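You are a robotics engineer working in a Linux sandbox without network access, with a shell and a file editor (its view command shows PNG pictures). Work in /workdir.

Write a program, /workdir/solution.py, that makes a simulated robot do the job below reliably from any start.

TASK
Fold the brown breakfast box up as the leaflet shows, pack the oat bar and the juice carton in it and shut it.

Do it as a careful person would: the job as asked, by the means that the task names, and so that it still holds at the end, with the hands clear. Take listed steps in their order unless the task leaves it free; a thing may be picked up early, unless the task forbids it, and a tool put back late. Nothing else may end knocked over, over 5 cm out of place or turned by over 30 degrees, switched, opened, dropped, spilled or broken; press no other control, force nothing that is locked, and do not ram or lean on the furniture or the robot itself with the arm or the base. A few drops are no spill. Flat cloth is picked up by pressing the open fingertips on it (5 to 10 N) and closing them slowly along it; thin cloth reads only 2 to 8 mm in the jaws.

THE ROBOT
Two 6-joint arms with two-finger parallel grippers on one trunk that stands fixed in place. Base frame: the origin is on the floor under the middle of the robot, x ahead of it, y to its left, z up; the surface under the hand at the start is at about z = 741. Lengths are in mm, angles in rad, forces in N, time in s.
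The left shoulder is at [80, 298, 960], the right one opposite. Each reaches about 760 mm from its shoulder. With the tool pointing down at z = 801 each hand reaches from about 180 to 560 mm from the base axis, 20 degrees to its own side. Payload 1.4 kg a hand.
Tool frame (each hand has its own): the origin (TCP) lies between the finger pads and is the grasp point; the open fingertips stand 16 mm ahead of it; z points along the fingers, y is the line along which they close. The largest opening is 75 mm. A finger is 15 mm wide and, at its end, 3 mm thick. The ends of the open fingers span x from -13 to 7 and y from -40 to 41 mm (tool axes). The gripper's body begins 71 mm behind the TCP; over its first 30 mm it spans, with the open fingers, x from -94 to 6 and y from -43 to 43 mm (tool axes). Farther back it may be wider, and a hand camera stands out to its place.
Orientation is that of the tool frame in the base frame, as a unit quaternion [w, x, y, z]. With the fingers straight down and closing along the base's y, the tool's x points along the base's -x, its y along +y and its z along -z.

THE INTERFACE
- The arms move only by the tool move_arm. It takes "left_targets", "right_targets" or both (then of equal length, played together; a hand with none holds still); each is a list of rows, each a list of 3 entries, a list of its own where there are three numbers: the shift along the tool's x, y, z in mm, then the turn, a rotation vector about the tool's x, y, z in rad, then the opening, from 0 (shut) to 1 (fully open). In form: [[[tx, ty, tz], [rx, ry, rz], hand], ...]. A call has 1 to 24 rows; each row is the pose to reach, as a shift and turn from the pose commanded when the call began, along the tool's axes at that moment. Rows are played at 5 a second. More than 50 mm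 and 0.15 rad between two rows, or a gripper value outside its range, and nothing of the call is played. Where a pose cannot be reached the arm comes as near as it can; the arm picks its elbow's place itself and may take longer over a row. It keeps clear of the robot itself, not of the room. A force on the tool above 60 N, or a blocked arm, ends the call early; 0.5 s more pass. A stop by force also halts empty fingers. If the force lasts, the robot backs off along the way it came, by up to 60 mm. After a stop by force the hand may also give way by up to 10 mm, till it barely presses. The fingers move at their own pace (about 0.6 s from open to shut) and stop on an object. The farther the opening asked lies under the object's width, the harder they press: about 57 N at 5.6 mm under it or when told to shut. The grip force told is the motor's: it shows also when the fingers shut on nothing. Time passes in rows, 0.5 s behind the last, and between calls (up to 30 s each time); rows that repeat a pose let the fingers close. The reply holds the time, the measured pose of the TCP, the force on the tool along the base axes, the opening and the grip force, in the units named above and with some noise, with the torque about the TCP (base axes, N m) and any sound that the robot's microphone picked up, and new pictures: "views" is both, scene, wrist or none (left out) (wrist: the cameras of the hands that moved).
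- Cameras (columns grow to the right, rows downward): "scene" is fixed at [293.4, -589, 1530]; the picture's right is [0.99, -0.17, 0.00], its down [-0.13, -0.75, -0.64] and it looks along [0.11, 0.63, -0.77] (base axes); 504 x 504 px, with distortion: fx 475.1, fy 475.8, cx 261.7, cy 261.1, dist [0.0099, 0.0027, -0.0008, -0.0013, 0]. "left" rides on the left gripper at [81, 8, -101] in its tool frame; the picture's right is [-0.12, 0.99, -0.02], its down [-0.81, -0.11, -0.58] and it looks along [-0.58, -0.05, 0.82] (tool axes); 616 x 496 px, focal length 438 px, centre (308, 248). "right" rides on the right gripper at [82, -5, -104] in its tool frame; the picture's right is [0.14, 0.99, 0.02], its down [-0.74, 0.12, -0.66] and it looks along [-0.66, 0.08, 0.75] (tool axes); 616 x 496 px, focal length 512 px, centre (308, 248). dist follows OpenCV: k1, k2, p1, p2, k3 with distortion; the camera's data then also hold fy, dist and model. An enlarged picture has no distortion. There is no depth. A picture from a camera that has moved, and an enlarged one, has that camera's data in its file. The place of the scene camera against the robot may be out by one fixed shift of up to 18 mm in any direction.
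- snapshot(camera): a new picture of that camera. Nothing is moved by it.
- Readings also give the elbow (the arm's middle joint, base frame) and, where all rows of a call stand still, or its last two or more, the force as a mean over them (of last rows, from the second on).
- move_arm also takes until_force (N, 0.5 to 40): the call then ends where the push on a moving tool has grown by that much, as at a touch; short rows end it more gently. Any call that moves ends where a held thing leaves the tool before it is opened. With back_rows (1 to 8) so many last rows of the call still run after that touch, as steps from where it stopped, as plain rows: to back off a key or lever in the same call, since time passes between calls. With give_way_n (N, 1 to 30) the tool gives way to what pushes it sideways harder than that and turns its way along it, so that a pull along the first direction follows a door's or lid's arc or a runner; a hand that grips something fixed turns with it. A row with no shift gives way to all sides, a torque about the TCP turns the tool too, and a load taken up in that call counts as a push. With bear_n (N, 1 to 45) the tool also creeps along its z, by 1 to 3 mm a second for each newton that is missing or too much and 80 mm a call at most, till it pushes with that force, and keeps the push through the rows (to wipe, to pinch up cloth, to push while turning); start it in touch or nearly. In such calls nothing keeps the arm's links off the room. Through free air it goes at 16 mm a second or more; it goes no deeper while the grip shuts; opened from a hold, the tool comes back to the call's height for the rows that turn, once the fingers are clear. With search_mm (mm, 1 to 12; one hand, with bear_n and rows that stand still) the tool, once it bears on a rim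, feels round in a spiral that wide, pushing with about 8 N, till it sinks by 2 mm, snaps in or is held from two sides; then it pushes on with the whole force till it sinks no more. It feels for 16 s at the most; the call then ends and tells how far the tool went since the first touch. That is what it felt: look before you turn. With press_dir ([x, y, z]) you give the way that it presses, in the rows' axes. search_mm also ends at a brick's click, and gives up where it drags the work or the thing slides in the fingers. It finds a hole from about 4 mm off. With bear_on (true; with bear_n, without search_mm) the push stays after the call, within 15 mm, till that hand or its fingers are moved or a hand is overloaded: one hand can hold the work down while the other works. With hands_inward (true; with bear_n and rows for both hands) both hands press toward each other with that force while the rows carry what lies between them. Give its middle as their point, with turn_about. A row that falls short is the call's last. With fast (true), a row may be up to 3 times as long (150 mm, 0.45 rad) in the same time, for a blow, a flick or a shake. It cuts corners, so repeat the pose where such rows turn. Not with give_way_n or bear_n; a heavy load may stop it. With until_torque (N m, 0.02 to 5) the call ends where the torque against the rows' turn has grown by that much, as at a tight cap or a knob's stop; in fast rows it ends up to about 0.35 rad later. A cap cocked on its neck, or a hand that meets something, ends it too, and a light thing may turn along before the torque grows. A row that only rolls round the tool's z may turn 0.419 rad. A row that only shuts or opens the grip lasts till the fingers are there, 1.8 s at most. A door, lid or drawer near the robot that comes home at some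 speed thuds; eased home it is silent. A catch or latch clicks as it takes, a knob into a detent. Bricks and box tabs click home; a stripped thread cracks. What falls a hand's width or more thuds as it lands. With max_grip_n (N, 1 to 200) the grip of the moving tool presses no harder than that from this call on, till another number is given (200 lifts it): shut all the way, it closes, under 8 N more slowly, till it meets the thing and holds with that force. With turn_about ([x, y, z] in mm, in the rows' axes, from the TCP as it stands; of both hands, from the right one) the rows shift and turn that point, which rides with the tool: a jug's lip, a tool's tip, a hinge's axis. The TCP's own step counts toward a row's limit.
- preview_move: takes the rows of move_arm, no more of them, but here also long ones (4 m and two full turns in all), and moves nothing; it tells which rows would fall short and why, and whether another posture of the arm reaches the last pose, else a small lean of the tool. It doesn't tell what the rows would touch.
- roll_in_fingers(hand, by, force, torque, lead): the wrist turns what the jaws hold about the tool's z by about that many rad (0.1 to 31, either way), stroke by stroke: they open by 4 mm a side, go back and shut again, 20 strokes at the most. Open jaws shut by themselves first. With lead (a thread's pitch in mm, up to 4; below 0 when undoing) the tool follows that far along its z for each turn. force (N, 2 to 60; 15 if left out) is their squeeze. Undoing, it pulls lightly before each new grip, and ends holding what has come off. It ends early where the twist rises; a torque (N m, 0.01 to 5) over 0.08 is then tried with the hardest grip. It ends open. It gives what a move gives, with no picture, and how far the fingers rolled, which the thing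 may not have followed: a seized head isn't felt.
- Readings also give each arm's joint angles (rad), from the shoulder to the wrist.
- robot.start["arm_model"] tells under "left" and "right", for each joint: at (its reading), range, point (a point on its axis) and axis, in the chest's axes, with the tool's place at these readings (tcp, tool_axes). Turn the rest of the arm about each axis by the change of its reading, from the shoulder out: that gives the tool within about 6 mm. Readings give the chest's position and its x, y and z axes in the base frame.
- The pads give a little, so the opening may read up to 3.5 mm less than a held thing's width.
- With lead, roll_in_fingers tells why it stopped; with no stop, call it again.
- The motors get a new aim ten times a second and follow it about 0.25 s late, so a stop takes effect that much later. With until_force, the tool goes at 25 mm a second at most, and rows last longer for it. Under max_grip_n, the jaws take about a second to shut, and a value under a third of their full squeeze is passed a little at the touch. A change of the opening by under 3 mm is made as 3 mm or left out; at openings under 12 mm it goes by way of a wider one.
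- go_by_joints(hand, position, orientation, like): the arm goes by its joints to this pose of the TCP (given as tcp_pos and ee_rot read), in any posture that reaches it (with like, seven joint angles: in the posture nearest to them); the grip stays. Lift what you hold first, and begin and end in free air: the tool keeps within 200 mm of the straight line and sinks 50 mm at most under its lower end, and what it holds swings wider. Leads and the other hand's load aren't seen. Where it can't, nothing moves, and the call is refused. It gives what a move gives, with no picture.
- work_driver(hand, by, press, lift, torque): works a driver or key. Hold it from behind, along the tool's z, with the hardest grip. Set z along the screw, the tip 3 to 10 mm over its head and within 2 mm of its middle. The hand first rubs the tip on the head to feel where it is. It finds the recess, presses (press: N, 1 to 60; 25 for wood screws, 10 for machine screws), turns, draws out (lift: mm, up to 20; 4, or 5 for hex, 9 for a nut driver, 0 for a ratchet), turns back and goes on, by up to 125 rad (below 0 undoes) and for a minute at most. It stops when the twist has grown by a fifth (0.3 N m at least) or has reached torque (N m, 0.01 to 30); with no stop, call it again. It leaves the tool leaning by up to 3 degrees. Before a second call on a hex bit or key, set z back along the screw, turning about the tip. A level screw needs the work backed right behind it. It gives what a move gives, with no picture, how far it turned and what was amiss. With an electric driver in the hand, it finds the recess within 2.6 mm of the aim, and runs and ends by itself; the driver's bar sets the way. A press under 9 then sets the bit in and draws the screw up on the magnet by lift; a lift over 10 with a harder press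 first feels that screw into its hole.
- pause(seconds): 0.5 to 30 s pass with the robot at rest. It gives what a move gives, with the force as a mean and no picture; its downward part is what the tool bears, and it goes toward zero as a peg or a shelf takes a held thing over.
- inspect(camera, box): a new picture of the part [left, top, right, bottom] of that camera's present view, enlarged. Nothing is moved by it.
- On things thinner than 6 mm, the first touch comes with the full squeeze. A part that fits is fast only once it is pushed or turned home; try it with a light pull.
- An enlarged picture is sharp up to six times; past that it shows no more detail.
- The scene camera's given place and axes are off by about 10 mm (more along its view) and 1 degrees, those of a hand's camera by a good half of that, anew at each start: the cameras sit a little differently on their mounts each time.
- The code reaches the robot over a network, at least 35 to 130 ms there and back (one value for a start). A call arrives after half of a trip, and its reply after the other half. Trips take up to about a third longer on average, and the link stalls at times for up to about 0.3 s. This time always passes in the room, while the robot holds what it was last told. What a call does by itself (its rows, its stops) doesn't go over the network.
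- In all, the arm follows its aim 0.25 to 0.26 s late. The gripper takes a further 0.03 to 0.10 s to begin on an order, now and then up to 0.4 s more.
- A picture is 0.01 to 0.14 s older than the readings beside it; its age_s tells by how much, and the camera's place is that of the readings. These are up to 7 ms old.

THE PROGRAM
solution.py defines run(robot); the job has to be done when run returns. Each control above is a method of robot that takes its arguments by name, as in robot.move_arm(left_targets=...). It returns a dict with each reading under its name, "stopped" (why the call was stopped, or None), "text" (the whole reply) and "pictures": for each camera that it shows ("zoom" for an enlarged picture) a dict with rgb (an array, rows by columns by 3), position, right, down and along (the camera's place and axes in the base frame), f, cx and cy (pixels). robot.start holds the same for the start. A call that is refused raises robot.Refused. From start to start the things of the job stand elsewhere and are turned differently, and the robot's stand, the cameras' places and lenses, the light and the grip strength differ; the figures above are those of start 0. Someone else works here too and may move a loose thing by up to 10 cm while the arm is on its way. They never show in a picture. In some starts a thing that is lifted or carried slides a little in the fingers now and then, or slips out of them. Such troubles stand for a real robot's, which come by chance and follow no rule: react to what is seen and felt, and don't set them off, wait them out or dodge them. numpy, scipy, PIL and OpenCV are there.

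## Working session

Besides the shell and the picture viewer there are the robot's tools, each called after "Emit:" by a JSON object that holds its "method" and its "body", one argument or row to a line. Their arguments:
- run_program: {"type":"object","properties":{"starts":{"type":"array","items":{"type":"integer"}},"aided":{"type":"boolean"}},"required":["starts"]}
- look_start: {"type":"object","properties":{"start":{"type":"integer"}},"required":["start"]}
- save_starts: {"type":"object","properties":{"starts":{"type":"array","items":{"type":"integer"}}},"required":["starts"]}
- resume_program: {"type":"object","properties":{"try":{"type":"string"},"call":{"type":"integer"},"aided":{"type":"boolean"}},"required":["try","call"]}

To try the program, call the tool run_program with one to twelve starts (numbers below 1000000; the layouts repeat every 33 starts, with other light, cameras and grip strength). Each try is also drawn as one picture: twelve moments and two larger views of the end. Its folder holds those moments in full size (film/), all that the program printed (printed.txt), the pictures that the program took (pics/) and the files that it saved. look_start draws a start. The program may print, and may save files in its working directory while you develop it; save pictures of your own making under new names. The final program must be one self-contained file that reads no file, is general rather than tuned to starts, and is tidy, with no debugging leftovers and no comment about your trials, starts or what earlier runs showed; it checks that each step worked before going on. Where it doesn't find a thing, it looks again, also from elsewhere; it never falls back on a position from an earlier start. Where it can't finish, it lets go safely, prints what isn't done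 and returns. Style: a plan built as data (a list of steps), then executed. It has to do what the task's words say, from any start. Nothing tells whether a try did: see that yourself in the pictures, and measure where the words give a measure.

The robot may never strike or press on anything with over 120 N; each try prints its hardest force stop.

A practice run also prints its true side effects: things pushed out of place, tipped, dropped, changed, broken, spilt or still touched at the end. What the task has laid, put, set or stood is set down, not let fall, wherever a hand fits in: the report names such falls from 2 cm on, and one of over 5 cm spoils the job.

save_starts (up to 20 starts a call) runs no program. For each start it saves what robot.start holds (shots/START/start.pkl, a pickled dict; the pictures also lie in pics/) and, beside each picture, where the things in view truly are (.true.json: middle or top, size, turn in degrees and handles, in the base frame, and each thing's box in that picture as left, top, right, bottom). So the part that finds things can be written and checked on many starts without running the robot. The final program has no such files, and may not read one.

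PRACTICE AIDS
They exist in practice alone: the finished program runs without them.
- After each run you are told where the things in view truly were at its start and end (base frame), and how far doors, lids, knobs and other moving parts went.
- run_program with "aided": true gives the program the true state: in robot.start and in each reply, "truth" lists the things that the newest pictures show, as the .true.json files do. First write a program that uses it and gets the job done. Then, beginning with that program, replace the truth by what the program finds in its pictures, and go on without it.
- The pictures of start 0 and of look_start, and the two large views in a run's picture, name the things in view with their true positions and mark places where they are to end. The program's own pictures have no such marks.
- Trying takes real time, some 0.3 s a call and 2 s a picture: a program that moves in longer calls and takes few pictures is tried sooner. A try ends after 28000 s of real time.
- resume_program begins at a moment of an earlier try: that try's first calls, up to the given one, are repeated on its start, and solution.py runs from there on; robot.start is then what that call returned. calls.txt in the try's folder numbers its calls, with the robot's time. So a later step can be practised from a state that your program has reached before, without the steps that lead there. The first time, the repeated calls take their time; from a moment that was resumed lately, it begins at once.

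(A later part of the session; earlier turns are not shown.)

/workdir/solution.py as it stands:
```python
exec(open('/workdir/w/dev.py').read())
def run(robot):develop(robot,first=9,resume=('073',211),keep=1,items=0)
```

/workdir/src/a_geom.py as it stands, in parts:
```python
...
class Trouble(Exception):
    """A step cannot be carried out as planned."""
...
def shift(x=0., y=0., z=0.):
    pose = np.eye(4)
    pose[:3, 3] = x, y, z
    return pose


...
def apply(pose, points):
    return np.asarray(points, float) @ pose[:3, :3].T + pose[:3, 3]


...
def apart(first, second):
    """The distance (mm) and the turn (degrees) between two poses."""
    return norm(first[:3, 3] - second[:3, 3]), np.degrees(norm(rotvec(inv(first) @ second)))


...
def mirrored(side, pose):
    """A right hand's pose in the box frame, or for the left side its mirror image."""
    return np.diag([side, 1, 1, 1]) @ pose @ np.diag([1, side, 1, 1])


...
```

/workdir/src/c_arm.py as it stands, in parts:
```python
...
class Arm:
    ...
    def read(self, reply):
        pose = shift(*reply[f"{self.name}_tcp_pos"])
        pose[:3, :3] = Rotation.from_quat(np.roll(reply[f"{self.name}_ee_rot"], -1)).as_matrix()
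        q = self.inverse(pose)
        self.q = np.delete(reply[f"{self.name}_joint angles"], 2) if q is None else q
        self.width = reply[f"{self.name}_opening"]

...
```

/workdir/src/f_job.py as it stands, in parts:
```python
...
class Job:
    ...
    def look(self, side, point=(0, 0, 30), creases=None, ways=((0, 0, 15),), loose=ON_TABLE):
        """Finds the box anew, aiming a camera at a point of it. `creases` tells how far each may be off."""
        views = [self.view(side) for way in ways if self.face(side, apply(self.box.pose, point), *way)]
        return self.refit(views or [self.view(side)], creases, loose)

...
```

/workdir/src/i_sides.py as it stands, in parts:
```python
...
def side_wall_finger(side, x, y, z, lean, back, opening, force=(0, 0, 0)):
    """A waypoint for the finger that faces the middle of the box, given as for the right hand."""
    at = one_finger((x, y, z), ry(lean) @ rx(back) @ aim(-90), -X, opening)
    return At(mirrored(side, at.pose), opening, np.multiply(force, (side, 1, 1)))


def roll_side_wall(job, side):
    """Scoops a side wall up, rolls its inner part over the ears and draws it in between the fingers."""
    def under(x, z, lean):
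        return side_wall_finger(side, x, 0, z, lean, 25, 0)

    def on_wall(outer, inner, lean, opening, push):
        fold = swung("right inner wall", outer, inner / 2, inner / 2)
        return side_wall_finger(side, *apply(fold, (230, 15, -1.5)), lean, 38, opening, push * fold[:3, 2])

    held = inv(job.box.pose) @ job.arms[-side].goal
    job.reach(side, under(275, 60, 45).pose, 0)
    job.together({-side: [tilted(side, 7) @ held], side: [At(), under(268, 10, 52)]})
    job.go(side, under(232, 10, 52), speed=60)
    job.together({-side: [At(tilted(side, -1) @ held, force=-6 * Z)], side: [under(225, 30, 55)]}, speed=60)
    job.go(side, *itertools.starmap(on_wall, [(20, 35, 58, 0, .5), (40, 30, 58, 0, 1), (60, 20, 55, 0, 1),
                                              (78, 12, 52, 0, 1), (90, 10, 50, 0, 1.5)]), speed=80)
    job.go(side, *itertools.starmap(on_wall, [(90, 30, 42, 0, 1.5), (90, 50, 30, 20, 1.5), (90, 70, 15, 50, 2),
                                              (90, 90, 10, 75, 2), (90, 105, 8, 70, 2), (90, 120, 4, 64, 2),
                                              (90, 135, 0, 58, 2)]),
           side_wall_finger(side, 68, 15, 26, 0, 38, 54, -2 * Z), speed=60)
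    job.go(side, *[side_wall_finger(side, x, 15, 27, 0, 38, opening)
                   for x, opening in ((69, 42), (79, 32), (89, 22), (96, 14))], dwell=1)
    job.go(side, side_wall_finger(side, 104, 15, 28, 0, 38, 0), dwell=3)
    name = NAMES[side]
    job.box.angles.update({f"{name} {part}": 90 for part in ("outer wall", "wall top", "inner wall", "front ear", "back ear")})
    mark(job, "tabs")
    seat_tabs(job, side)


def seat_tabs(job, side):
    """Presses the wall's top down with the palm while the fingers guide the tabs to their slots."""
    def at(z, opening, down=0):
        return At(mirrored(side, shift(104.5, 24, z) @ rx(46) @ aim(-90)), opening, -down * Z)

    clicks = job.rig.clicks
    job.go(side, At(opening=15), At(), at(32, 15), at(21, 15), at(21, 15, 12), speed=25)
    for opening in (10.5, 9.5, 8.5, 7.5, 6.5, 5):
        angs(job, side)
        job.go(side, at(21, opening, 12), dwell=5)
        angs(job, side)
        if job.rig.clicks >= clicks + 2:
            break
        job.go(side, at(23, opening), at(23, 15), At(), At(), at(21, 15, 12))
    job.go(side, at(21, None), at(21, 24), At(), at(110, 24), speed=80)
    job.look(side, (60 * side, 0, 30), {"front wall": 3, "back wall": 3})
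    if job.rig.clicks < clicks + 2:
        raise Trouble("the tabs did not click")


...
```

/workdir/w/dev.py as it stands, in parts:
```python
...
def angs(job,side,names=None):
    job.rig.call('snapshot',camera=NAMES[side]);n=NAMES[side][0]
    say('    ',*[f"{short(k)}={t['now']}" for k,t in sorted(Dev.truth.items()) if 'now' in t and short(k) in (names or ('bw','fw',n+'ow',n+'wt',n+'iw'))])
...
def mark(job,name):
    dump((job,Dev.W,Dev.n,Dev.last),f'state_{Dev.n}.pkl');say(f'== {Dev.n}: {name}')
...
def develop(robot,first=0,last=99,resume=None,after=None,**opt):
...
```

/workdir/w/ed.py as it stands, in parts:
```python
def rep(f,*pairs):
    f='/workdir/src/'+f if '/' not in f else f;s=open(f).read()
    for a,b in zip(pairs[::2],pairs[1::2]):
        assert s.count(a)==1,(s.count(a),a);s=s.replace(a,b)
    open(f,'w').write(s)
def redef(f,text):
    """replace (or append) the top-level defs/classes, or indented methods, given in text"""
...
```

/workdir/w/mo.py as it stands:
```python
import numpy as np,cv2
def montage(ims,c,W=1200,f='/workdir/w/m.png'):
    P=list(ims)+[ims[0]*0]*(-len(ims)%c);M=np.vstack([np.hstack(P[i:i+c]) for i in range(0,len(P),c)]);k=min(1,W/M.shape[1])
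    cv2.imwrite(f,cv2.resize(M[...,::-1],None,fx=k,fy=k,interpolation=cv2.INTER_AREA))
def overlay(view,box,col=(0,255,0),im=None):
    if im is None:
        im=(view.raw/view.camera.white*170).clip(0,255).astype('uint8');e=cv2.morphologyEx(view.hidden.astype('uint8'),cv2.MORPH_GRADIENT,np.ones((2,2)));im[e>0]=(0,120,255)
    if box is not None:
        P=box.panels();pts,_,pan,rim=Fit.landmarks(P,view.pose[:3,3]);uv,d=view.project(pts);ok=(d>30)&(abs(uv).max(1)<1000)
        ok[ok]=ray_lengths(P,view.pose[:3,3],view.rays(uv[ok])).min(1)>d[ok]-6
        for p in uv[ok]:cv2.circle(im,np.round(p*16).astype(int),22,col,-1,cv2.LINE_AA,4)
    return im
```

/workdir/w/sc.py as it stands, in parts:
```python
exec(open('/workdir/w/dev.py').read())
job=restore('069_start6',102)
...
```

```bash
cd /workdir && ls runs/075_start6 runs/075_start6/film && RUN=075 w/lg "== 226" && cat w/dry.py | head -80
```

```text
runs/075_start6:
calls.txt
film
film.png
fit219.pkl
fit226.pkl
log.txt
m.png
o00.jpg
o01.jpg
pics
printed.txt
solution.py
state_211.pkl
state_219.pkl
state_226.pkl
state_234.pkl
state_last.pkl

runs/075_start6/film:
00_516s.png
01_516s.png
02_545s.png
03_545s.png
04_545s.png
05_577s.png
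06_577s.png
07_608s.png
08_608s.png
09_608s.png
10_623s.png
11_623s.png
075_start6
== 226: 11 roll the right side wall over its ears
228 l [-100 68 57] e[-0.8 0.2 3.4] f[1.5 2. -0. ] w2.4 | r [268 0 10] e[-0.1 -6.7 -6.5] f[-0.3 1.5 0.7] w0.0
229 r [232 0 10] e[-1.4 -1.6 0.2] f[0.1 0.7 0.1] w0.0
230 l [-92 68 55] e[-0.4 1.1 -0.8] f[0.2 -0.3 -6.5] w2.4 | r [225 0 30] e[1.6 -2.6 -2.7] f[-0.3 0.2 0.9] w0.0
231 r [103 15 123] e[-3.5 -2.6 -0.4] f[-0.7 0.1 -0.6] w0.0
232 r [95 15 26] e[33.8 6.3 16.1] f[-5.7 6.4 -13.7] w55.6
233 r [103 15 27] e[26.2 7.2 21.2] f[-5.2 12.3 -19.7] w43.5
234 r [104 15 28] e[24.6 7.1 21.1] f[-5. 12.6 -20.1] w41.6
== 234: tabs
235 r [104 24 21] e[21.8 -3.1 24.2] f[-4.1 16.7 -31.3] w36.2
 bw=84.5 fw=88.2 riw=-49.1 row=47.7 rwt=134.4
237 r [104 24 21] e[21.8 -2.8 24.3] f[-4.1 16.6 -31.3] w36.2
 bw=84.5 fw=88.2 riw=-48.7 row=47.7 rwt=134.1
239 r [104 24 21] e[22.6 -2.3 24.4] f[-4.2 16. -30.5] w36.2
 bw=84.4 fw=88.2 riw=-48.3 row=47.6 rwt=133.8
241 r [104 24 21] e[23.6 -2.2 24.3] f[-4.3 15.5 -29.9] w36.2
 bw=84.4 fw=88.2 riw=-48.2 row=47.6 rwt=133.8
243 r [104 24 21] e[21.9 -1.5 24.7] f[-4.2 16.8 -31.6] w35.9
 bw=84.3 fw=88.2 riw=-48.2 row=47.6 rwt=134.0
245 r [104 24 21] e[22. -1.5 24.5] f[-4.2 16.7 -31.5] w35.9
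 bw=84.3 fw=88.2 riw=-48.2 row=47.6 rwt=134.0
247 r [104 24 21] e[21.5 -0.1 25.2] f[-4.2 16.2 -30.9] w35.9
 bw=84.3 fw=88.2 riw=-47.9 row=47.4 rwt=134.0
249 r [104 24 21] e[21.6 0. 25.2] f[-4.2 16.1 -30.8] w35.9
 bw=84.3 fw=88.2 riw=-47.9 row=47.4 rwt=134.0
251 r [104 24 21] e[22.5 -0.2 24.6] f[-4.3 15.7 -30.4] w36.2
 bw=84.3 fw=88.2 riw=-47.8 row=47.3 rwt=133.9
253 r [104 24 21] e[22.3 -0.4 24.4] f[-4.3 15.9 -30.6] w36.2
 bw=84.3 fw=88.2 riw=-47.7 row=47.3 rwt=133.9
255 r [104 24 21] e[20.4 1. 25.8] f[-4.2 16.5 -31.4] w36.2
 bw=84.2 fw=88.2 riw=-47.2 row=46.8 rwt=133.9
257 r [104 24 21] e[20.7 1. 25.5] f[-4.2 16.2 -31.1] w36.5
 bw=84.2 fw=88.2 riw=-47.0 row=46.7 rwt=133.9
259 r [104 24 21] e[21.5 1.6 25.6] f[-4.3 15.5 -30.2] w36.5
 !! 260 ['stopped in row 11 (right hand): the held thing left the tool; the commanded pose is now the measured one'] stopped in row 11 (right hand): the held thing left the tool; the command
TROUBLE 260 a move was stopped: stopped in row 11 (right hand): the held thing left the tool; the commanded pose is now the measured one ['roll_side_wall:69', 'seat_tabs:86', 'go:47']
# mock robot: the world is whatever the program believes
exec(open('/workdir/solution.py').read())
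os.makedirs('/tmp/dry',exist_ok=True);os.chdir('/tmp/dry')
STIFFNESS[:]=1e9;FRICTION[:]=1e-9;LOAD_FRICTION[:]=0
FING=np.array([(x,t/2,14-s,t/2) for s in(1.5,4,7,10,14,18,23,28,34,41,49,58,68,78) for t in[np.interp(s,[0,15,35,65],[3,5.5,12,23])] for w in[np.interp(s,[0,15,35,80],[11,15,27,90])] for x in np.linspace(6-t/2,6-w+t/2,4)])
def polydist(P,Q):
    E=np.roll(Q,-1,0)-Q;D=P[:,None]-Q;t=((D*E).sum(-1)/(E*E).sum(-1)).clip(0,1);d=norm(D-t[...,None]*E,axis=-1).min(1)
    c=((D[...,1]<0)!=(D[...,1]<E[:,1]))&(D[...,0]<E[:,0]*D[...,1]/np.where(E[:,1]==0,1,E[:,1]));return np.where(c.sum(1)%2,0,d)
LAB=[f'f{14-z:.0f}' for z in FING[:,2]]*2+['cam' if s[0]==6 and s[1]>20 else f'L{s[0]:.0f}' for s in BALLS[:-12]]
def fine(job,a,q,op,box=None,skip=0):
    T=a.base@a.tool(a.true_joints(q));S=np.vstack([FING*[1,s,1,1]+[0,s*op/2,0,0] for s in(1,-1)]);W=a.balls(q,op)
    P=np.vstack([apply(T,S[:,:3]),W[:-12]]);r=np.r_[S[:,3]-999*(14-S[:,2]<skip),BALLS[:-12,4]];d=P[:,2]-r-job.level;out={'table':(d.min(),LAB[d.argmin()])}
    for k,F in (box or job.box).panels().items():
        Q=apply(inv(F),P);d=np.hypot(polydist(Q[:,:2],PANELS[k].outline),Q[:,2]-1.5)-1.5-r;out[short(k)]=(d.min(),LAB[d.argmin()])
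    for k,b in [('trunk',TRUNK),('stand',job.blocks()[1])]+[(n[:3],i.block()) for n,i in job.items.items() if i.pose is not None]:
        d=norm(np.maximum(abs(apply(inv(b.pose),P))-b.half,0),axis=1)-r;d[len(S):len(S)+6]=99;out[k]=(d.min(),LAB[d.argmin()])
    return out
_play=Rig.play
def play(s,rows,**kw):
    job=Dev.job
    if job.box is not None:
        for a in rows:
            o=s.arms[-a.side];R=[(a.command,rows[a][0][1])]+rows[a];G=[]
            for i,(p,q) in enumerate(zip(R,R[1:])):
                for t in(.5,1):
                    g=fine(job,a,p[0]+(q[0]-p[0])*t,q[1]);d=norm(a.balls(*q)[:,None]-o.balls(*(rows[o][i] if o in rows else (o.command,o.opening))),axis=-1)-BALLS[:,4]-BALLS[:,4:5];g['arm']=(d.min(),'');G.append(g)
            out=[]
            for k in G[0]:
                i=np.argmin([g[k][0] for g in G]);d,n=G[i][k]
                if d<(18 if k in('arm','trunk','stand') else 7):out.append(f'{k}:{d:.0f}{n}@{(i+1)/len(G):.1f}')
            m=min(min((q-LOWEST).min(),(HIGHEST-q).min()) for q,_ in rows[a])
            if m<.15:out.append(f'joint:{m:.2f}')
            if out and Dev.gaps:say('  gap',Dev.n+1,a.name[0],[f'{f.name}:{f.lineno}' for f in traceback.extract_stack() if '/src/' in f.filename and f.filename[13]>'f'][-1:],*out)
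    _play(s,rows,**kw)
    for a in rows:
        a.q=a.command.copy();a.width=a.opening or 2.2
        for i in job.items.values():
            if not a.opening and i.pose is not None and apart(a.goal,i.pose)[0]<30:Mock.held[a.side]=i.size[1]
        if a.opening:Mock.held.pop(a.side,0)
        a.width=Mock.held.get(a.side,a.width)
    s.clicks+=1
Rig.play=play;Dev.gaps=1
class Mock:
    class Refused(Exception):pass
    held={}
    def __init__(s):s.start=pickle.load(open('/workdir/shots/6/start.pkl','rb'))
    def __getattr__(s,k):return lambda **kw:dict(text='',stopped=None)
    def snapshot(s,camera):
        job=Dev.job;c=job.cameras[1 if camera=='right' else -1];C=c.arm.tool(c.arm.q)@c.on_tool
        p=dict(position=C[:3,3],right=C[:3,0],down=C[:3,1],along=C[:3,2],f=480,cx=308,cy=248,rgb=np.zeros((496,616,3),'uint8'));v=View(c,p,job.arms[-c.arm.side])
        px=np.mgrid[.5:496:2,.5:616:2][::-1].reshape(2,-1).T;P=(job.box or Box(shift(400,60,740)@rz(-130))).panels();R=v.rays(px);L=ray_lengths(P,v.pose[:3,3],R)
        col=[np.array([150,124,98])*(.8+.2*abs(F[2,2])+.1*abs(F[0,2])) for F in P.values()]+[(40,110,60),(230,120,30),(170,170,170)];L=[L]
        for i,y in zip(job.items.values(),(380,-350)):
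            b=i.block() if i.pose is not None else Block(shift(400,y,740+i.size[2]/2),i.size/2);o=apply(inv(b.pose),v.pose[:3,3]);w=R@b.pose[:3,:3]+1e-9;lo,hi=(-b.half-o)/w,(b.half-o)/w
            e,l=np.minimum(lo,hi).max(1),np.maximum(lo,hi).min(1);L.append(np.where((e<l)&(e>0),e,np.inf)[:,None])
        p['rgb']=cv2.resize(np.array(col)[np.hstack(L+[np.full((len(R),1),1e8)]).argmin(1)].reshape(248,308,3).astype('uint8'),(616,496))
        return dict(text='',stopped=None,pictures={camera:p})
scene=lambda *a,**k:0
def ready(x0):
    def f(job):
        job.far=x0+330;job.box=Box(job.stand_at(x0,10,-91))
        for s,i in zip((-1,1),job.items.values()):i.pose=place_aside(job,s)
    return f
_dev=develop
develop=lambda r,*a,**k:_dev(r,*a,**{**k,'verbose':1,'moves':0,'keep':0,**eval('dict(%s)'%','.join(sys.argv[1:]))})
if __name__=='__main__':run(Mock())
```

```bash
cd /workdir && RUN=074 w/lg "11 roll"; cat w/hd.py; cat w/ed.py
```

```text
074_start6
== 225: 11 roll the right side wall over its ears
227 l [-98 67 57] e[-1. 4.3 4.4] f[0.9 0.5 -0.1] w2.4 | r [268 0 10] e[-1.1 -5. -5. ] f[0.1 0.3 0.7] w0.0
228 r [232 0 10] e[-1.3 -1.9 -0.9] f[0.3 0.3 0.4] w0.0
229 l [-92 67 55] e[-2.5 3.1 -0.6] f[0.9 -0.3 -6.3] w2.4 | r [225 0 30] e[2.3 -1.5 -5.5] f[-0.3 -0.1 1.1] w0.0
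230 r [103 15 123] e[-2.1 -0.7 2.9] f[-1.4 0.5 -0.8] w0.0
 o 231 ERR [2.5 -4.4 0.9] -2.1 row=-0(84) rwt=0(17) riw=0(9)
232 r [95 15 26] e[-3. -2.4 -2.3] f[0.7 -0.4 -1.2] w54.0
233 r [103 15 27] e[-3.7 -2.5 -2.6] f[0.8 -0.4 1.1] w15.4
234 r [104 15 28] e[-1.1 -2.9 -4. ] f[0.5 -0.8 1.7] w8.4
235 r [104 24 21] e[-5.4 -4.2 2.5] f[0.5 2.2 -16.7] w14.3
236 r [104 24 21] e[-3.8 -4.8 1.9] f[0.2 2.8 -17.5] w8.6
237 r [104 24 21] e[-3.8 -4.8 1.9] f[0.2 2.8 -17.5] w8.6
238 r [104 24 21] e[-5.8 -5.8 -0.2] f[0.7 2. -21.6] w17.6
239 r [104 24 110] e[-8. 7.5 13.4] f[0.4 1.4 -2.9] w23.5
 # 241 0.70/172 moved [2.4 5.1 0.1] 2.3 ERR [2.4 2. -3. ] 0.7 t2 rfe=90(88) rbe=90 row=90 rwt=90(33) riw=90(71)
TROUBLE 241 the tabs did not click ['roll_side_wall:65', 'seat_tabs:81']
exec(open('/workdir/w/mo.py').read());import pickle,glob,time,sys
for f_ in sorted(glob.glob('/workdir/src/[a-z]_*.py')):exec(compile(open(f_).read(),f_,'exec'))
np.set_printoptions(suppress=True,precision=1,linewidth=220)
def rep(f,*pairs):
    f='/workdir/src/'+f if '/' not in f else f;s=open(f).read()
    for a,b in zip(pairs[::2],pairs[1::2]):
        assert s.count(a)==1,(s.count(a),a);s=s.replace(a,b)
    open(f,'w').write(s)
def redef(f,text):
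    """replace (or append) the top-level defs/classes, or indented methods, given in text"""
    import re
    f='/workdir/src/'+f if '/' not in f else f;s=open(f).read();text=text.strip('\n');ind=re.match(' *',text).group()
    for part in re.split(r'\n\n+(?=%s(?:def|class) )'%ind,text):
        head=re.match(r' *(def|class) \w+',part).group();m=list(re.finditer(r'^%s\b.*\n(?:\n*%s .*\n)*'%(head,ind),s,re.M));assert len(m)<2,head
        if m:s=s[:m[0].start()]+part.rstrip('\n')+'\n'+s[m[0].end():]
        else:s+=('\n' if ind else '\n\n')+part.rstrip('\n')+'\n'
    open(f,'w').write(s)
```

View /workdir/runs/075_start6/film.png

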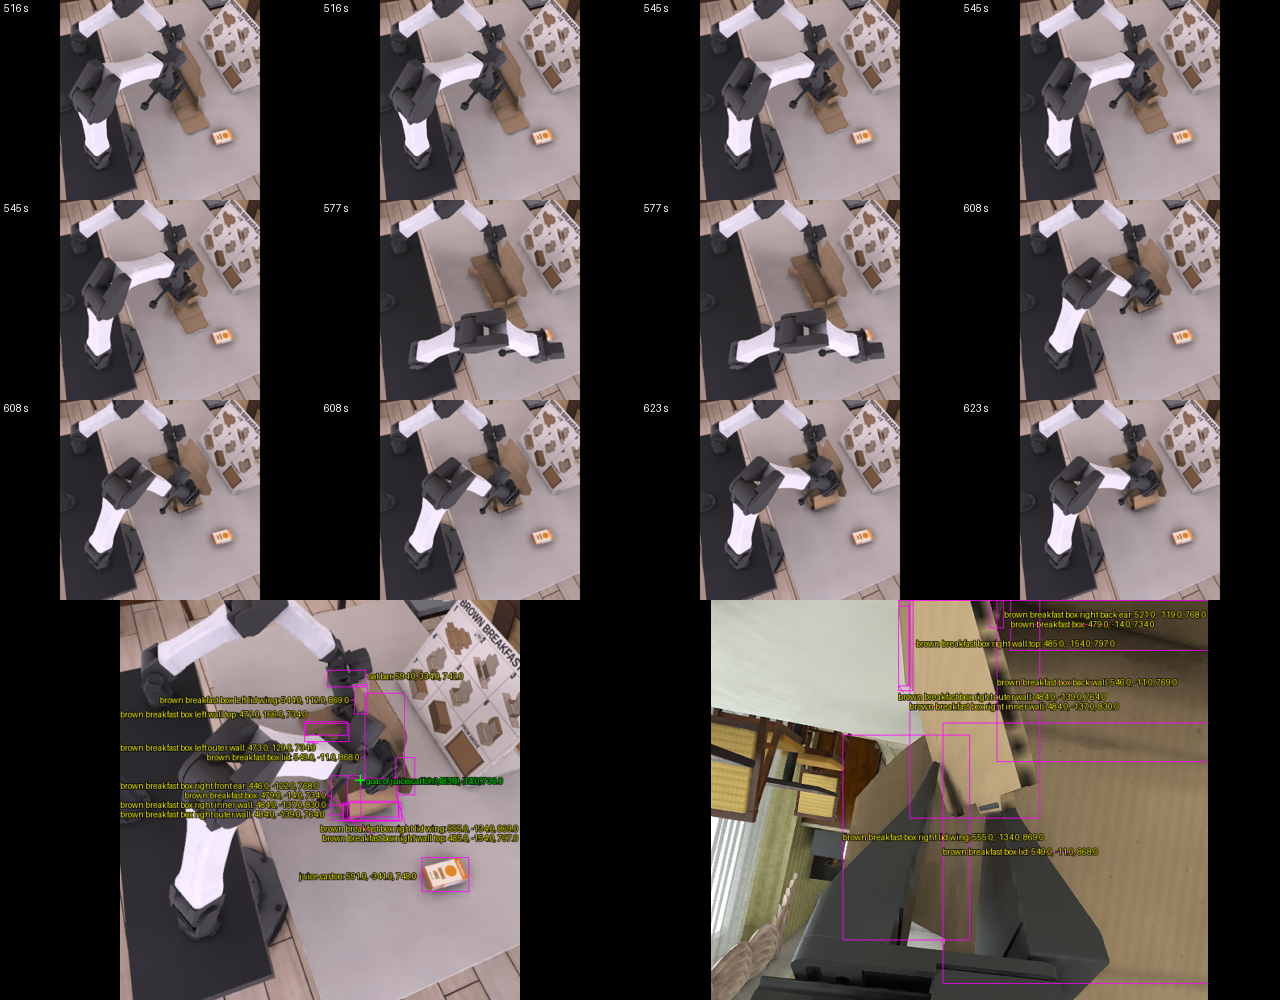

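```bash
cd /workdir && python - <<'E'
exec(open('w/ed.py').read())
rep('i_sides.py','apply(fold, (230, 15, -1.5))','apply(fold, (224, 15, -1.5))',
'''(78, 12, 52, 0, 1), (90, 10, 50, 0, 1.5)]), speed=80)
    job.go(side, *itertools.starmap(on_wall, [(90, 30, 42, 0, 1.5), (90, 50, 30, 20, 1.5), (90, 70, 15, 50, 2),
                                              (90, 90, 10, 75, 2), (90, 105, 8, 70, 2), (90, 120, 4, 64, 2),
                                              (90, 135, 0, 58, 2)]),
           side_wall_finger(side, 68, 15, 26, 0, 38, 54, -2 * Z), speed=60)
    job.go(side, *[side_wall_finger(side, x, 15, 27, 0, 38, opening)
                   for x, opening in ((69, 42), (79, 32), (89, 22), (96, 14))], dwell=1)
''','''(78, 12, 55, 0, 1), (90, 15, 55, 0, 1.5)]), speed=80)
    job.go(side, *itertools.starmap(on_wall, [(90, 25, 55, 30, 1.5), (90, 32, 55, 60, 1.5), (90, 50, 48, 60, 1.5),
                                              (90, 70, 34, 60, 2), (90, 90, 18, 60, 2), (90, 105, 8, 58, 2),
                                              (90, 120, 4, 55, 2), (90, 135, 0, 52, 2)]),
           side_wall_finger(side, 72, 15, 26, 0, 38, 50, -2 * Z), speed=60)
    job.go(side, *[side_wall_finger(side, x, 15, 27, 0, 38, opening)
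                   for x, opening in ((72, 42), (80, 32), (89, 22), (96, 14))], dwell=1)
''')
open('w/dev.py','a').write('''
def stepwise(lo,hi,see):
    "split the moves of calls lo..hi (counted unsplit) into single waypoints, calling see(job) after each"
    def f(job):
        go=Job.go;c=[0]
        def split(s,side,*path,**kw):
            c[0]+=1
            if not lo<=c[0]<=hi:return go(s,side,*path,**kw)
            for p in path:go(s,side,p,**kw);see(s)
        Job.go=split
    return f
''')
E
cat > solution.py <<'E'
exec(open('/workdir/w/dev.py').read())
def run(robot):develop(robot,first=11,last=12,resume=('075',226),keep=1,items=0,before=stepwise(3,4,lambda j:angs(j,1)))
E
python w/dry.py | tail -30
```

```text
  gap 236 r ['roll_side_wall:59'] rbe:2f2@1.0
    
  gap 238 r ['roll_side_wall:59'] rbe:2f2@0.2
    
  gap 240 r ['roll_side_wall:59'] rbe:4f2@0.2
    
  gap 242 r ['roll_side_wall:59'] rbe:7f2@0.2
    
    
    
  gap 248 r ['roll_side_wall:59'] rfe:7f18@1.0
    
  gap 250 r ['roll_side_wall:63'] rfe:-1f18@0.5 rbe:-1f23@0.5
    
  gap 252 r ['roll_side_wall:63'] rfe:-3f23@0.2 rbe:-3f18@0.2
    
  gap 254 r ['roll_side_wall:63'] rfe:-4f23@0.2 rbe:-3f18@0.2
    
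  gap 256 r ['roll_side_wall:63'] rfe:-4f23@0.2 rbe:-4f18@0.2
    
  gap 258 r ['roll_side_wall:65'] rfe:-3f28@0.2 rbe:-3f28@0.2
== 258: tabs
  gap 259 r ['seat_tabs:78'] rfe:4f34@0.7 rbe:4f23@0.3 row:1f34@0.3 rwt:1f41@0.3 riw:2f49@0.1
    
  gap 261 r ['seat_tabs:81'] rfe:4f34@0.1 rbe:3f34@0.1 row:0f49@0.1 rwt:0f58@0.1 riw:0f2@0.1
    
  gap 263 r ['seat_tabs:86'] rfe:2f34@0.3 rbe:2f34@0.3 row:-1f41@0.3 rwt:-1f49@0.3 riw:1f2@0.0
   # 265 1.00/200 moved [ 0.1 -0.4  0. ] -0.1  rfe=90 rbe=90 row=90 rwt=90 riw=90
== 265: end
done 3s
```

Emit:
{"method": "resume_program", "body": {
  "try": "075_start6",
  "call": 226,
  "aided": true
}}

```text
start 6: the program ran to its end; ended at 630 s after 55 calls; force stops 0; side effects: togo back is still touched; togo left back ear is still touched; picture: runs/076_start6/film.png
truly, at the start (base frame, mm): brown breakfast box middle [405.0, 51.0, 734.0], turned -86.0 degrees; oat bar middle [398.0, 422.0, 742.0], turned -111.0 degrees; brown breakfast box inside top [409.0, 51.0, 735.0], turned -86.0 degrees; juice carton middle [639.0, -189.0, 748.0], turned -176.0 degrees; brown breakfast box left front ear middle [297.0, 179.0, 734.0], turned to -0.0 degrees (shut 90.0, open 0.0); brown breakfast box left outer wall middle [396.0, 194.0, 734.0], turned to 0.0 degrees (shut 90.0, open 0.0); brown breakfast box left wall top middle [393.0, 231.0, 734.0], turned to 0.0 degrees (shut 90.0, open 0.0); brown breakfast box left inner wall middle [391.0, 269.0, 734.0], turned to 0.0 degrees (shut 90.0, open 0.0); brown breakfast box front wall middle [304.0, 45.0, 734.0], turned to 0.0 degrees (shut 90.0, open 0.0); brown breakfast box left back ear middle [496.0, 192.0, 734.0], turned to 0.0 degrees (shut 90.0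, open 0.0); brown breakfast box back wall middle [506.0, 57.0, 734.0], turned to -0.0 degrees (shut 90.0, open 0.0); brown breakfast box right inner wall middle [418.0, -167.0, 734.0], turned to 0.0 degrees (shut 90.0, open 0.0); brown breakfast box right front ear middle [314.0, -90.0, 734.0], turned to -0.0 degrees (shut 90.0, open 0.0); brown breakfast box right outer wall middle [414.0, -92.0, 734.0], turned to 0.0 degrees (shut 90.0, open 0.0); brown breakfast box right wall top middle [416.0, -130.0, 734.0], turned to 0.0 degrees (shut 90.0, open 0.0); brown breakfast box left lid wing middle [598.0, 186.0, 734.0], turned to 0.0 degrees (shut 90.0, open 0.0)
truly, at the end (base frame, mm): brown breakfast box middle [487.0, -19.0, 734.0], turned -86.0 degrees; oat bar middle [594.0, 334.0, 742.0], turned -176.0 degrees; brown breakfast box inside top [491.0, -19.0, 735.0], turned -86.0 degrees; juice carton middle [591.0, -341.0, 748.0], turned -94.0 degrees; brown breakfast box left back ear middle [544.0, 120.0, 767.0], turned to -1.0 degrees (shut 90.0, open 0.0); brown breakfast box left lid wing middle [545.0, 108.0, 869.0], turned to 0.0 degrees (shut 90.0, open 0.0); brown breakfast box left outer wall middle [477.0, 124.0, 734.0], turned to 0.5 degrees (shut 90.0, open 0.0); brown breakfast box back wall middle [553.0, -14.0, 769.0], turned to 90.1 degrees (shut 90.0, open 0.0); brown breakfast box left wall top middle [474.0, 161.0, 735.0], turned to 1.2 degrees (shut 90.0, open 0.0); brown breakfast box lid middle [553.0, -14.0, 868.0], turned to -0.2 degrees (shut 90.0, open 0.0); brown breakfast box right wall top middle [494.0, -124.0, 803.0], turned to 88.1 degrees (shut 90.0, open 0.0); brown breakfast box left inner wall middle [472.0, 199.0, 737.0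], turned to 1.3 degrees (shut 90.0, open 0.0); brown breakfast box right front ear middle [457.0, -127.0, 768.0], turned to 89.6 degrees (shut 90.0, open 0.0); brown breakfast box left front ear middle [390.0, 101.0, 767.0], turned to -43.1 degrees (shut 90.0, open 0.0); brown breakfast box right inner wall middle [494.0, -120.0, 769.0], turned to 91.3 degrees (shut 90.0, open 0.0); brown breakfast box right lid wing middle [562.0, -137.0, 869.0], turned to -1.3 degrees (shut 90.0, open 0.0)
truly, parts that move: brown breakfast box left front ear turns from 90 (shut) to 0 (open) degrees: -0 at the start, -43.1 to -0 on the way, -43.1 at the end; brown breakfast box left outer wall turns from 90 (shut) to 0 (open) degrees: 0 at the start, 0 to 2.1 on the way, 0.5 at the end; brown breakfast box left wall top turns from 90 (shut) to 0 (open) degrees: 0 at the start, 0 to 4.5 on the way, 1.2 at the end; brown breakfast box left inner wall turns from 90 (shut) to 0 (open) degrees: 0 at the start, 0 to 1.7 on the way, 1.3 at the end; brown breakfast box front wall turns from 90 (shut) to 0 (open) degrees: 0 at the start, 0 to 96.7 on the way, 88.2 at the end; brown breakfast box left back ear turns from 90 (shut) to 0 (open) degrees: 0 at the start, -1 to 0.2 on the way, -1 at the end; brown breakfast box back wall turns from 90 (shut) to 0 (open) degrees: -0 at the start, -0 to 94.4 on the way, 90.1 at the end; brown breakfast box right inner wall turns from 90 (shut) to 0 (open) degrees: 0 at the start, 0 to 110 on the way, 91.3 at the end
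done 141s
```

```bash
cd /workdir && w/lg
```

```text
076_start6
== 226: 11 roll the right side wall over its ears
228 l [-100 68 57] e[-0.6 0.3 3.5] f[0.6 0.4 -0.3] w2.4 | r [268 0 10] e[0.4 -6.4 -5.9] f[-0.5 1.3 0.4] w0.0
229 r [232 0 10] e[-0.7 -0.8 0.5] f[0.2 0.4 0.3] w0.0
230 l [-92 68 55] e[-0.2 1.5 -0.7] f[0.4 0.1 -6.4] w2.4 | r [225 0 30] e[1.3 -2.4 -3.3] f[-0.2 -0.2 0.8] w0.0
231 r [100 15 117] e[-0.7 -0.9 0.5] f[-2. 0.9 -1.4] w0.0
232 r [101 15 102] e[-1.6 1.7 5.6] f[-1.1 -0.1 -1.3] w30.0
 bw=90.1 fw=88.9 riw=12.4 row=90.4 rwt=14.0
234 r [105 15 88] e[-4.2 1.6 7.4] f[-0.3 -0.4 -1.8] w60.2
 bw=90.1 fw=88.9 riw=13.9 row=90.3 rwt=19.8
236 r [97 15 82] e[-4.2 1.3 7.2] f[-1.6 1.6 -3.8] w60.2
 bw=90.2 fw=88.9 riw=14.3 row=90.3 rwt=32.6
238 r [93 15 76] e[-5.8 1.2 7.2] f[-1. 1.8 -4.5] w60.2
 bw=90.2 fw=88.9 riw=14.3 row=90.3 rwt=50.3
240 r [92 15 69] e[-7.9 0.6 4. ] f[0.3 1.9 -4.8] w60.2
 bw=90.2 fw=88.9 riw=13.2 row=89.5 rwt=70.5
242 r [92 15 63] e[-4.7 0. -0.1] f[1.5 -0.2 -1.3] w57.2
 bw=90.2 fw=88.9 riw=11.8 row=84.5 rwt=92.7
244 r [94 15 55] e[-4.8 -0.1 3.4] f[1.4 1.3 -3.4] w54.3
 bw=90.2 fw=88.9 riw=26.5 row=85.0 rwt=86.9
246 r [98 15 47] e[-5. 0.3 3. ] f[2.2 0.3 -1.3] w51.6
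 bw=90.2 fw=88.9 riw=49.4 row=86.0 rwt=78.7
248 r [97 15 26] e[-1.1 -1.1 -1.1] f[0.4 -0.8 -0.8] w51.6
 bw=90.2 fw=88.9 riw=50.5 row=88.9 rwt=97.9
250 r [93 15 27] e[-2. -0.9 -0.5] f[0.3 0.2 -0.2] w42.1
 bw=90.2 fw=88.9 riw=49.3 row=88.9 rwt=97.7
252 r [96 15 27] e[-1.7 -0.2 0.2] f[0.3 -0.2 0.1] w32.4
 bw=90.2 fw=88.9 riw=56.8 row=89.1 rwt=98.1
254 r [100 15 27] e[-2. 0.8 0.5] f[0.5 -0.9 1.1] w24.0
 bw=90.2 fw=88.9 riw=67.9 row=89.2 rwt=94.9
256 r [103 15 27] e[-4.1 1.1 1.2] f[1.6 -3.4 5.3] w19.2
 bw=90.2 fw=88.9 riw=83.6 row=89.4 rwt=83.5
258 r [104 15 28] e[-4.4 1.2 0.4] f[1.8 -4. 6.1] w17.3
== 258: tabs
259 r [104 24 21] e[-3.8 -2.9 5.7] f[0.2 2.3 -14. ] w16.7
 bw=90.4 fw=88.9 riw=96.6 row=90.3 rwt=74.1
261 r [104 24 21] e[-1.9 -3.1 5.4] f[-0.1 2.6 -14.4] w12.4
 bw=90.4 fw=88.9 riw=106.8 row=90.3 rwt=69.0
263 r [104 24 21] e[-3.7 -3.2 2.5] f[0.1 2.9 -14.9] w14.6
 bw=90.3 fw=88.9 riw=103.7 row=90.3 rwt=70.3
265 r [104 24 21] e[-2.2 -3.3 1. ] f[-0. 3. -15.3] w11.1
 bw=90.3 fw=88.9 riw=109.0 row=90.3 rwt=68.8
267 r [104 24 21] e[-1.8 -2.7 0.9] f[-0. 2.5 -14.8] w15.1
 bw=90.2 fw=88.9 riw=106.1 row=89.7 rwt=69.9
269 r [104 24 21] e[-1.7 -3. 0.8] f[-0. 2.4 -14.6] w10.0
 bw=90.2 fw=88.9 riw=110.0 row=90.3 rwt=68.7
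271 r [104 24 21] e[-0.2 -3.8 0.7] f[-0.1 1.6 -13.6] w15.1
 bw=90.2 fw=88.9 riw=106.7 row=89.7 rwt=70.0
273 r [104 24 21] e[-0.2 -4.1 0.1] f[-0.1 2. -14.1] w8.9
 bw=90.2 fw=88.2 riw=106.0 row=90.3 rwt=74.1
 !! 275 ['heard: click, click'] 
275 r [104 24 21] e[-0.8 -4.2 -1.2] f[-0. 2. -14.1] w14.9
 bw=90.1 fw=88.2 riw=94.1 row=89.6 rwt=85.3
277 r [104 24 21] e[-0.7 -4.7 -1.8] f[-0. 2. -14.] w9.2
 bw=90.2 fw=88.2 riw=92.0 row=90.3 rwt=88.4
279 r [105 24 110] e[-4.1 4.1 5.4] f[-0.1 1.9 -2.9] w24.0
 # 281 0.98/242 moved [1. 2.5 -0. ] 1.2 ERR [0.5 -0. 0.7] -0.4 rfe=90(90) rbe=90 row=90 rwt=90(88) riw=90(91)
== 281: end
done 141s
```

```bash
cd /workdir && python - <<'E'
exec(open('w/ed.py').read())
rep('i_sides.py','''    job.go(side, side_wall_finger(side, 104, 15, 28, 0, 38, 0), dwell=3)
''','','''    mark(job, "tabs")
''','','''side_wall_finger(side, 72, 15, 26, 0, 38, 50, -2 * Z), speed=60)
''','''side_wall_finger(side, 72, 15, 26, 0, 38, 50, -2 * Z), speed=60)
    if apart(job.arms[side].tip(), job.arms[side].goal)[0] > 18:
        raise Trouble("the inner wall does not roll in")
''')
redef('i_sides.py','''
def seat_tabs(job, side):
    """Presses the wall's top down with the palm while the fingers guide the tabs to their slots."""
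    def at(z, opening, down=0):
        return At(mirrored(side, shift(104.5, 24, z) @ rx(46) @ aim(-90)), opening, -down * Z)

    clicks = job.rig.clicks
    job.go(side, At(opening=20), at(32, 20), at(21, 20), at(21, 20, 8), speed=25)
    for opening, push in ((7.5, 14), (6.5, 14), (8, 16), (5.5, 16), (7, 20), (4, 20), (0, 20), (8.5, 24), (7, 24), (6, 24)):
        job.go(side, at(21, opening, push - 4), *[at(21, opening, push)] * 10)
        angs(job, side)
        job.go(side, at(21, 14, push), dwell=6)
        if job.rig.clicks >= clicks + 2:
            break
    job.go(side, at(21, None), at(21, 24), At(), at(110, 24), speed=80)
    job.look(side, (60 * side, 0, 30), {"front wall": 3, "back wall": 3})
    if job.rig.clicks < clicks + 2:
        raise Trouble("the tabs did not click")
''')
E
cat > solution.py <<'E'
exec(open('/workdir/w/dev.py').read())
def run(robot):develop(robot,first=11,resume=('075',226),keep=1,items=0)
E
python w/dry.py | sed -n '/12 take/,$p'
```

```text
== 240: 12 take the box by its right wall
  gap 243 r ['hold_side_wall:96'] rfe:-3f28@0.1 rbe:4f2@0.1 row:-4f10@0.1 rwt:-6f34@0.1 riw:-6f41@0.1
  gap 244 l ['hold_side_wall:98'] bw:-4f7@0.2 lid:3f14@0.2 lbe:-3f14@0.2 lw:1f34@0.2
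  gap 245 r ['hold_side_wall:100'] lid:4L6@0.1 rfe:-4f23@0.8 rbe:-3f18@0.6 row:-8f41@0.4 rwt:-7f34@0.7 riw:-8f41@0.7 rw:1L6@0.1
  gap 246 l ['hold_side_wall:101'] lw:5f2@0.0
   # 248 0.93/205 moved [ 0.1 -0.1 -0. ] 0.1 
== 248: 13 fold the left back ear in
  gap 251 l ['fold_ear:30'] lbe:-4f23@0.2 lw:-0L6@1.0
  gap 253 l ['fold_ear:32'] lbe:6f49@0.6 lw:-1L6@0.0
   # 255 0.97/238 moved [-0.3 -0.1  0. ] 0.1  lbe=83
== 255: 14 fold the left front ear in
  gap 258 l ['fold_ear:30'] f:7f2@0.8 fw:3f58@1.0 lfe:-7f34@0.2 lbe:-0f58@1.0 lw:-0L3@1.0
  gap 260 l ['fold_ear:32'] f:7f2@0.2 lbe:2f49@0.1 low:7f2@0.3 lw:5L3@0.1
   # 262 1.00/240 moved [-0.2 -0.1  0. ] 0.1  lfe=83
== 262: 15 roll the left side wall over its ears
  gap 264 r ['roll_side_wall:54'] rfe:-5f28@0.2 rbe:5f2@0.2 row:-7f41@0.3 rwt:-7f34@0.2 riw:-8f41@0.2
  gap 265 l ['roll_side_wall:55'] liw:4f2@0.8
  gap 266 r ['roll_side_wall:56'] fw:6f58@1.0 rfe:-6f28@0.2 rbe:5f2@0.2 row:-6f34@1.0 rwt:-7f34@0.5 riw:-8f41@0.5
  gap 268 l ['roll_side_wall:59'] lbe:2f2@0.3
  gap 269 l ['roll_side_wall:65'] lfe:-4f18@0.7 lbe:-4f18@0.7
  gap 270 l ['seat_tabs:78'] lfe:6f18@0.2 lbe:6f23@0.2 low:3f34@0.2 lwt:3f41@0.2 liw:6f2@1.0
  gap 271 l ['seat_tabs:80'] lfe:1f23@0.2 lbe:1f2@0.2 low:-2f49@0.0 lwt:-2f58@0.2 liw:-3f2@0.2
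    
  gap 273 l ['seat_tabs:82'] lfe:4f23@0.1 lbe:4f2@0.1 low:3f49@0.1 lwt:1f58@0.1 liw:1f2@0.1
  gap 274 l ['seat_tabs:85'] lfe:4f28@0.3 lbe:4f28@0.3 low:1f41@0.3 lwt:1f49@0.3 liw:1f2@0.0
   # 276 0.99/260 moved [ 0.1 -0.1 -0. ] 0.1  lfe=90 lbe=90 low=90 lwt=90 liw=90
== 276: end
done 6s
```

Emit:
{"method": "resume_program", "body": {
  "try": "075_start6",
  "call": 226,
  "aided": true
}}

```text
start 6: the program ran to its end; ended at 713 s after 50 calls; force stops 0; side effects: togo right side is still touched; togo right inner is still touched; picture: runs/077_start6/film.png
truly, at the start (base frame, mm): brown breakfast box middle [405.0, 51.0, 734.0], turned -86.0 degrees; oat bar middle [398.0, 422.0, 742.0], turned -111.0 degrees; brown breakfast box inside top [409.0, 51.0, 735.0], turned -86.0 degrees; juice carton middle [639.0, -189.0, 748.0], turned -176.0 degrees; brown breakfast box left front ear middle [297.0, 179.0, 734.0], turned to -0.0 degrees (shut 90.0, open 0.0); brown breakfast box left outer wall middle [396.0, 194.0, 734.0], turned to 0.0 degrees (shut 90.0, open 0.0); brown breakfast box left wall top middle [393.0, 231.0, 734.0], turned to 0.0 degrees (shut 90.0, open 0.0); brown breakfast box left inner wall middle [391.0, 269.0, 734.0], turned to 0.0 degrees (shut 90.0, open 0.0); brown breakfast box front wall middle [304.0, 45.0, 734.0], turned to 0.0 degrees (shut 90.0, open 0.0); brown breakfast box left back ear middle [496.0, 192.0, 734.0], turned to 0.0 degrees (shut 90.0, open 0.0); brown breakfast box back wall middle [506.0, 57.0, 734.0], turned to -0.0 degrees (shut 90.0, open 0.0); brown breakfast box right inner wall middle [418.0, -167.0, 734.0], turned to 0.0 degrees (shut 90.0, open 0.0); brown breakfast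 box right front ear middle [314.0, -90.0, 734.0], turned to -0.0 degrees (shut 90.0, open 0.0); brown breakfast box right outer wall middle [414.0, -92.0, 734.0], turned to 0.0 degrees (shut 90.0, open 0.0); brown breakfast box right wall top middle [416.0, -130.0, 734.0], turned to 0.0 degrees (shut 90.0, open 0.0); brown breakfast box left lid wing middle [598.0, 186.0, 734.0], turned to 0.0 degrees (shut 90.0, open 0.0)
truly, at the end (base frame, mm): brown breakfast box middle [436.0, -5.0, 734.0], turned -91.0 degrees; oat bar middle [594.0, 334.0, 742.0], turned -176.0 degrees; brown breakfast box inside top [440.0, -5.0, 735.0], turned -91.0 degrees; juice carton middle [591.0, -341.0, 748.0], turned -94.0 degrees; brown breakfast box right inner wall middle [435.0, -106.0, 769.0], turned to 93.2 degrees (shut 90.0, open 0.0); brown breakfast box right outer wall middle [435.0, -113.0, 769.0], turned to 90.3 degrees (shut 90.0, open 0.0); brown breakfast box right front ear middle [397.0, -109.0, 768.0], turned to 90.0 degrees (shut 90.0, open 0.0); brown breakfast box right wall top middle [435.0, -109.0, 803.0], turned to 87.2 degrees (shut 90.0, open 0.0); brown breakfast box right back ear middle [472.0, -110.0, 768.0], turned to 90.0 degrees (shut 90.0, open 0.0); brown breakfast box front wall middle [369.0, -4.0, 768.0], turned to 87.9 degrees (shut 90.0, open 0.0); brown breakfast box right lid wing middle [505.0, -129.0, 869.0], turned to -1.2 degrees (shut 90.0, open 0.0); brown breakfast box back wall middle [504.0, -6.0, 769.0], turned to 88.3 degrees (shut 90.0, open 0.0); brown breakfast box left wall top middle [438.0, 100.0, 803.0], turned to 86.4 degrees (shut 90.0, open 0.0); brown breakfast box left lid wing middle [509.0, 117.0, 869.0], turned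 to -0.5 degrees (shut 90.0, open 0.0); brown breakfast box left front ear middle [400.0, 101.0, 768.0], turned to 89.6 degrees (shut 90.0, open 0.0); brown breakfast box lid middle [507.0, -6.0, 868.0], turned to 0.3 degrees (shut 90.0, open 0.0)
truly, parts that move: brown breakfast box left front ear turns from 90 (shut) to 0 (open) degrees: -0 at the start, -43.1 to 143.8 on the way, 89.6 at the end; brown breakfast box left outer wall turns from 90 (shut) to 0 (open) degrees: 0 at the start, 0 to 90.3 on the way, 89.6 at the end; brown breakfast box left wall top turns from 90 (shut) to 0 (open) degrees: 0 at the start, 0 to 98 on the way, 86.4 at the end; brown breakfast box left inner wall turns from 90 (shut) to 0 (open) degrees: 0 at the start, 0 to 108.8 on the way, 93 at the end; brown breakfast box front wall turns from 90 (shut) to 0 (open) degrees: 0 at the start, 0 to 91.2 on the way, 87.9 at the end; brown breakfast box left back ear turns from 90 (shut) to 0 (open) degrees: 0 at the start, -0.6 to 143 on the way, 89.3 at the end; brown breakfast box back wall turns from 90 (shut) to 0 (open) degrees: -0 at the start, -0 to 90.4 on the way, 88.3 at the end; brown breakfast box right inner wall turns from 90 (shut) to 0 (open) degrees: 0 at the start, 0 to 104.8 on the way, 93.2 at the end
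done 272s
```

```bash
cd /workdir && w/lg
```

```text
077_start6
== 226: 11 roll the right side wall over its ears
228 l [-100 68 57] e[-0.7 0.3 3.2] f[1.3 1.8 0.1] w2.4 | r [268 0 10] e[0.2 -6.7 -6.6] f[-0.3 1.2 0.8] w0.0
229 r [232 0 10] e[-1. -1.8 0. ] f[0.3 0.4 0.5] w0.0
230 l [-92 68 55] e[-0.4 1.4 -0.6] f[0.1 -0.4 -6.5] w2.4 | r [225 0 30] e[1.7 -1.7 -3.2] f[-0.1 -0.3 1.2] w0.0
231 r [100 15 117] e[-1.4 0.9 1.2] f[-0.9 -0.4 -0.8] w0.0
232 r [97 15 26] e[-5.8 1.9 1.3] f[0.8 -0.2 -1.9] w49.7
233 r [103 15 27] e[-2.9 3.8 2.1] f[1.3 -3.8 5.1] w17.6
234 r [104 24 21] e[-3.5 -2. 0.1] f[0.4 1.3 -9.9] w20.0
235 r [104 24 21] e[-2.5 -1.3 0.8] f[0.5 -0.3 -13.3] w8.6
 bw=90.2 fw=88.6 riw=104.8 row=90.0 rwt=75.5
 !! 237 ['heard: click, click'] 
237 r [104 24 21] e[-4. -2. -0.6] f[0.7 0.1 -13.8] w13.5
238 r [105 24 110] e[-3.1 3.7 5.6] f[-0.1 1.6 -2.5] w23.8
 # 240 0.99/242 moved [0.2 2.1 -0. ] 0.7 ERR [0.6 -0.1 0.7] -0.2 rfe=90(90) rbe=90 row=90 rwt=90(87) riw=90(93)
== 240: 12 take the box by its right wall
242 r [105 -5 35] e[0.7 -0.8 -2.1] f[0.1 -0.7 1.4] w29.7
243 r [105 -5 35] e[-0.1 0.6 -1.4] f[0.2 -1.2 1.8] w8.6
244 l [529 156 843] e[3.7 2. 1.6] f[-0.7 -0.4 -0.2] w30.5
245 r [105 -5 35] e[1.6 3. 0.6] f[-0.1 -1.7 -1.8] w8.6
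 # 248 0.98/250 moved [2.8 2. 0.2] -0.1 ERR [-0.6 -0.6 0.2] 0.3 fw=98(89) riw=90(94)
== 248: 13 fold the left back ear in
250 l [-143 94 21] e[2.9 -8.9 -3.6] f[-0.5 1.7 1.1] w0.0
251 l [-68 38 22] e[2.4 -7.4 -3.9] f[0.8 2.3 -2. ] w0.0
253 l [-180 30 87] e[-1.2 4.8 2.6] f[0.5 -0.5 -0.7] w0.0
 # 255 0.99/272 moved [-0.9 -1.2 0.3] 0.1 ERR [-0.5 0.3 0.5] 0.3 fw=98(89) riw=90(94) lbe=84(84)
== 255: 14 fold the left front ear in
257 l [-110 -118 29] e[-5. -9.4 -2.6] f[2.1 2.3 -3.5] w0.0
258 l [-68 -35 17] e[-2. 5. -1.1] f[0.6 -0.6 0.2] w0.0
260 l [-180 -28 81] e[-1.5 4.7 2.5] f[0.7 -0.5 -1. ] w0.0
 # 262 1.00/266 moved [-0.2 0.4 0. ] -0.3 ERR [-0.7 0.6 0.5] 0.0 fw=99(89) riw=90(94) lfe=83(86)
== 262: 15 roll the left side wall over its ears
264 r [107 -6 35] e[2.6 -0.5 0.6] f[-0.8 1.1 -1.9] w8.6 | l [-268 0 10] e[-0.1 -2.6 -3. ] f[0.3 0.5 0.1] w0.0
265 l [-232 0 10] e[-0.3 -3.4 0.6] f[0.9 1.3 -0.3] w0.0
266 r [103 -6 35] e[1.7 -1.4 0.1] f[0.1 -1.1 -3.9] w8.6 | l [-225 0 30] e[-2.5 -0.7 -2.7] f[0.6 0.2 0.9] w0.0
267 l [-100 15 117] e[1.4 -1. -0.6] f[1.2 0.3 -0.5] w0.0
268 l [-97 15 26] e[5.1 1.8 2.5] f[-0.7 -0.4 -2.1] w50.2
269 l [-103 15 27] e[2.9 3.7 2.8] f[-1.5 -3.1 4.2] w18.1
270 l [-104 24 21] e[5.3 -1. 2.7] f[-0.5 1.1 -9.5] w21.1
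271 l [-104 24 21] e[3.9 -0.1 2.6] f[-0.2 1.5 -16.2] w9.2
 bw=88.2 fw=87.7 liw=106.6 low=90.0 lwt=73.6
 !! 273 ['heard: click, click'] 
273 l [-104 24 21] e[3. -2.3 -0.8] f[-0.4 0.9 -15.2] w13.5
274 l [-104 24 110] e[4.2 3.5 4.5] f[0. 1. -2.2] w23.5
 # 276 1.00/269 moved [-0.3 -1.9 -0. ] 0.1 ERR [-1. 0. 0.5] 0.1 fw=100(88) lfe=90(90) lbe=90 low=90 lwt=90(86) liw=90
== 276: end
done 272s
```

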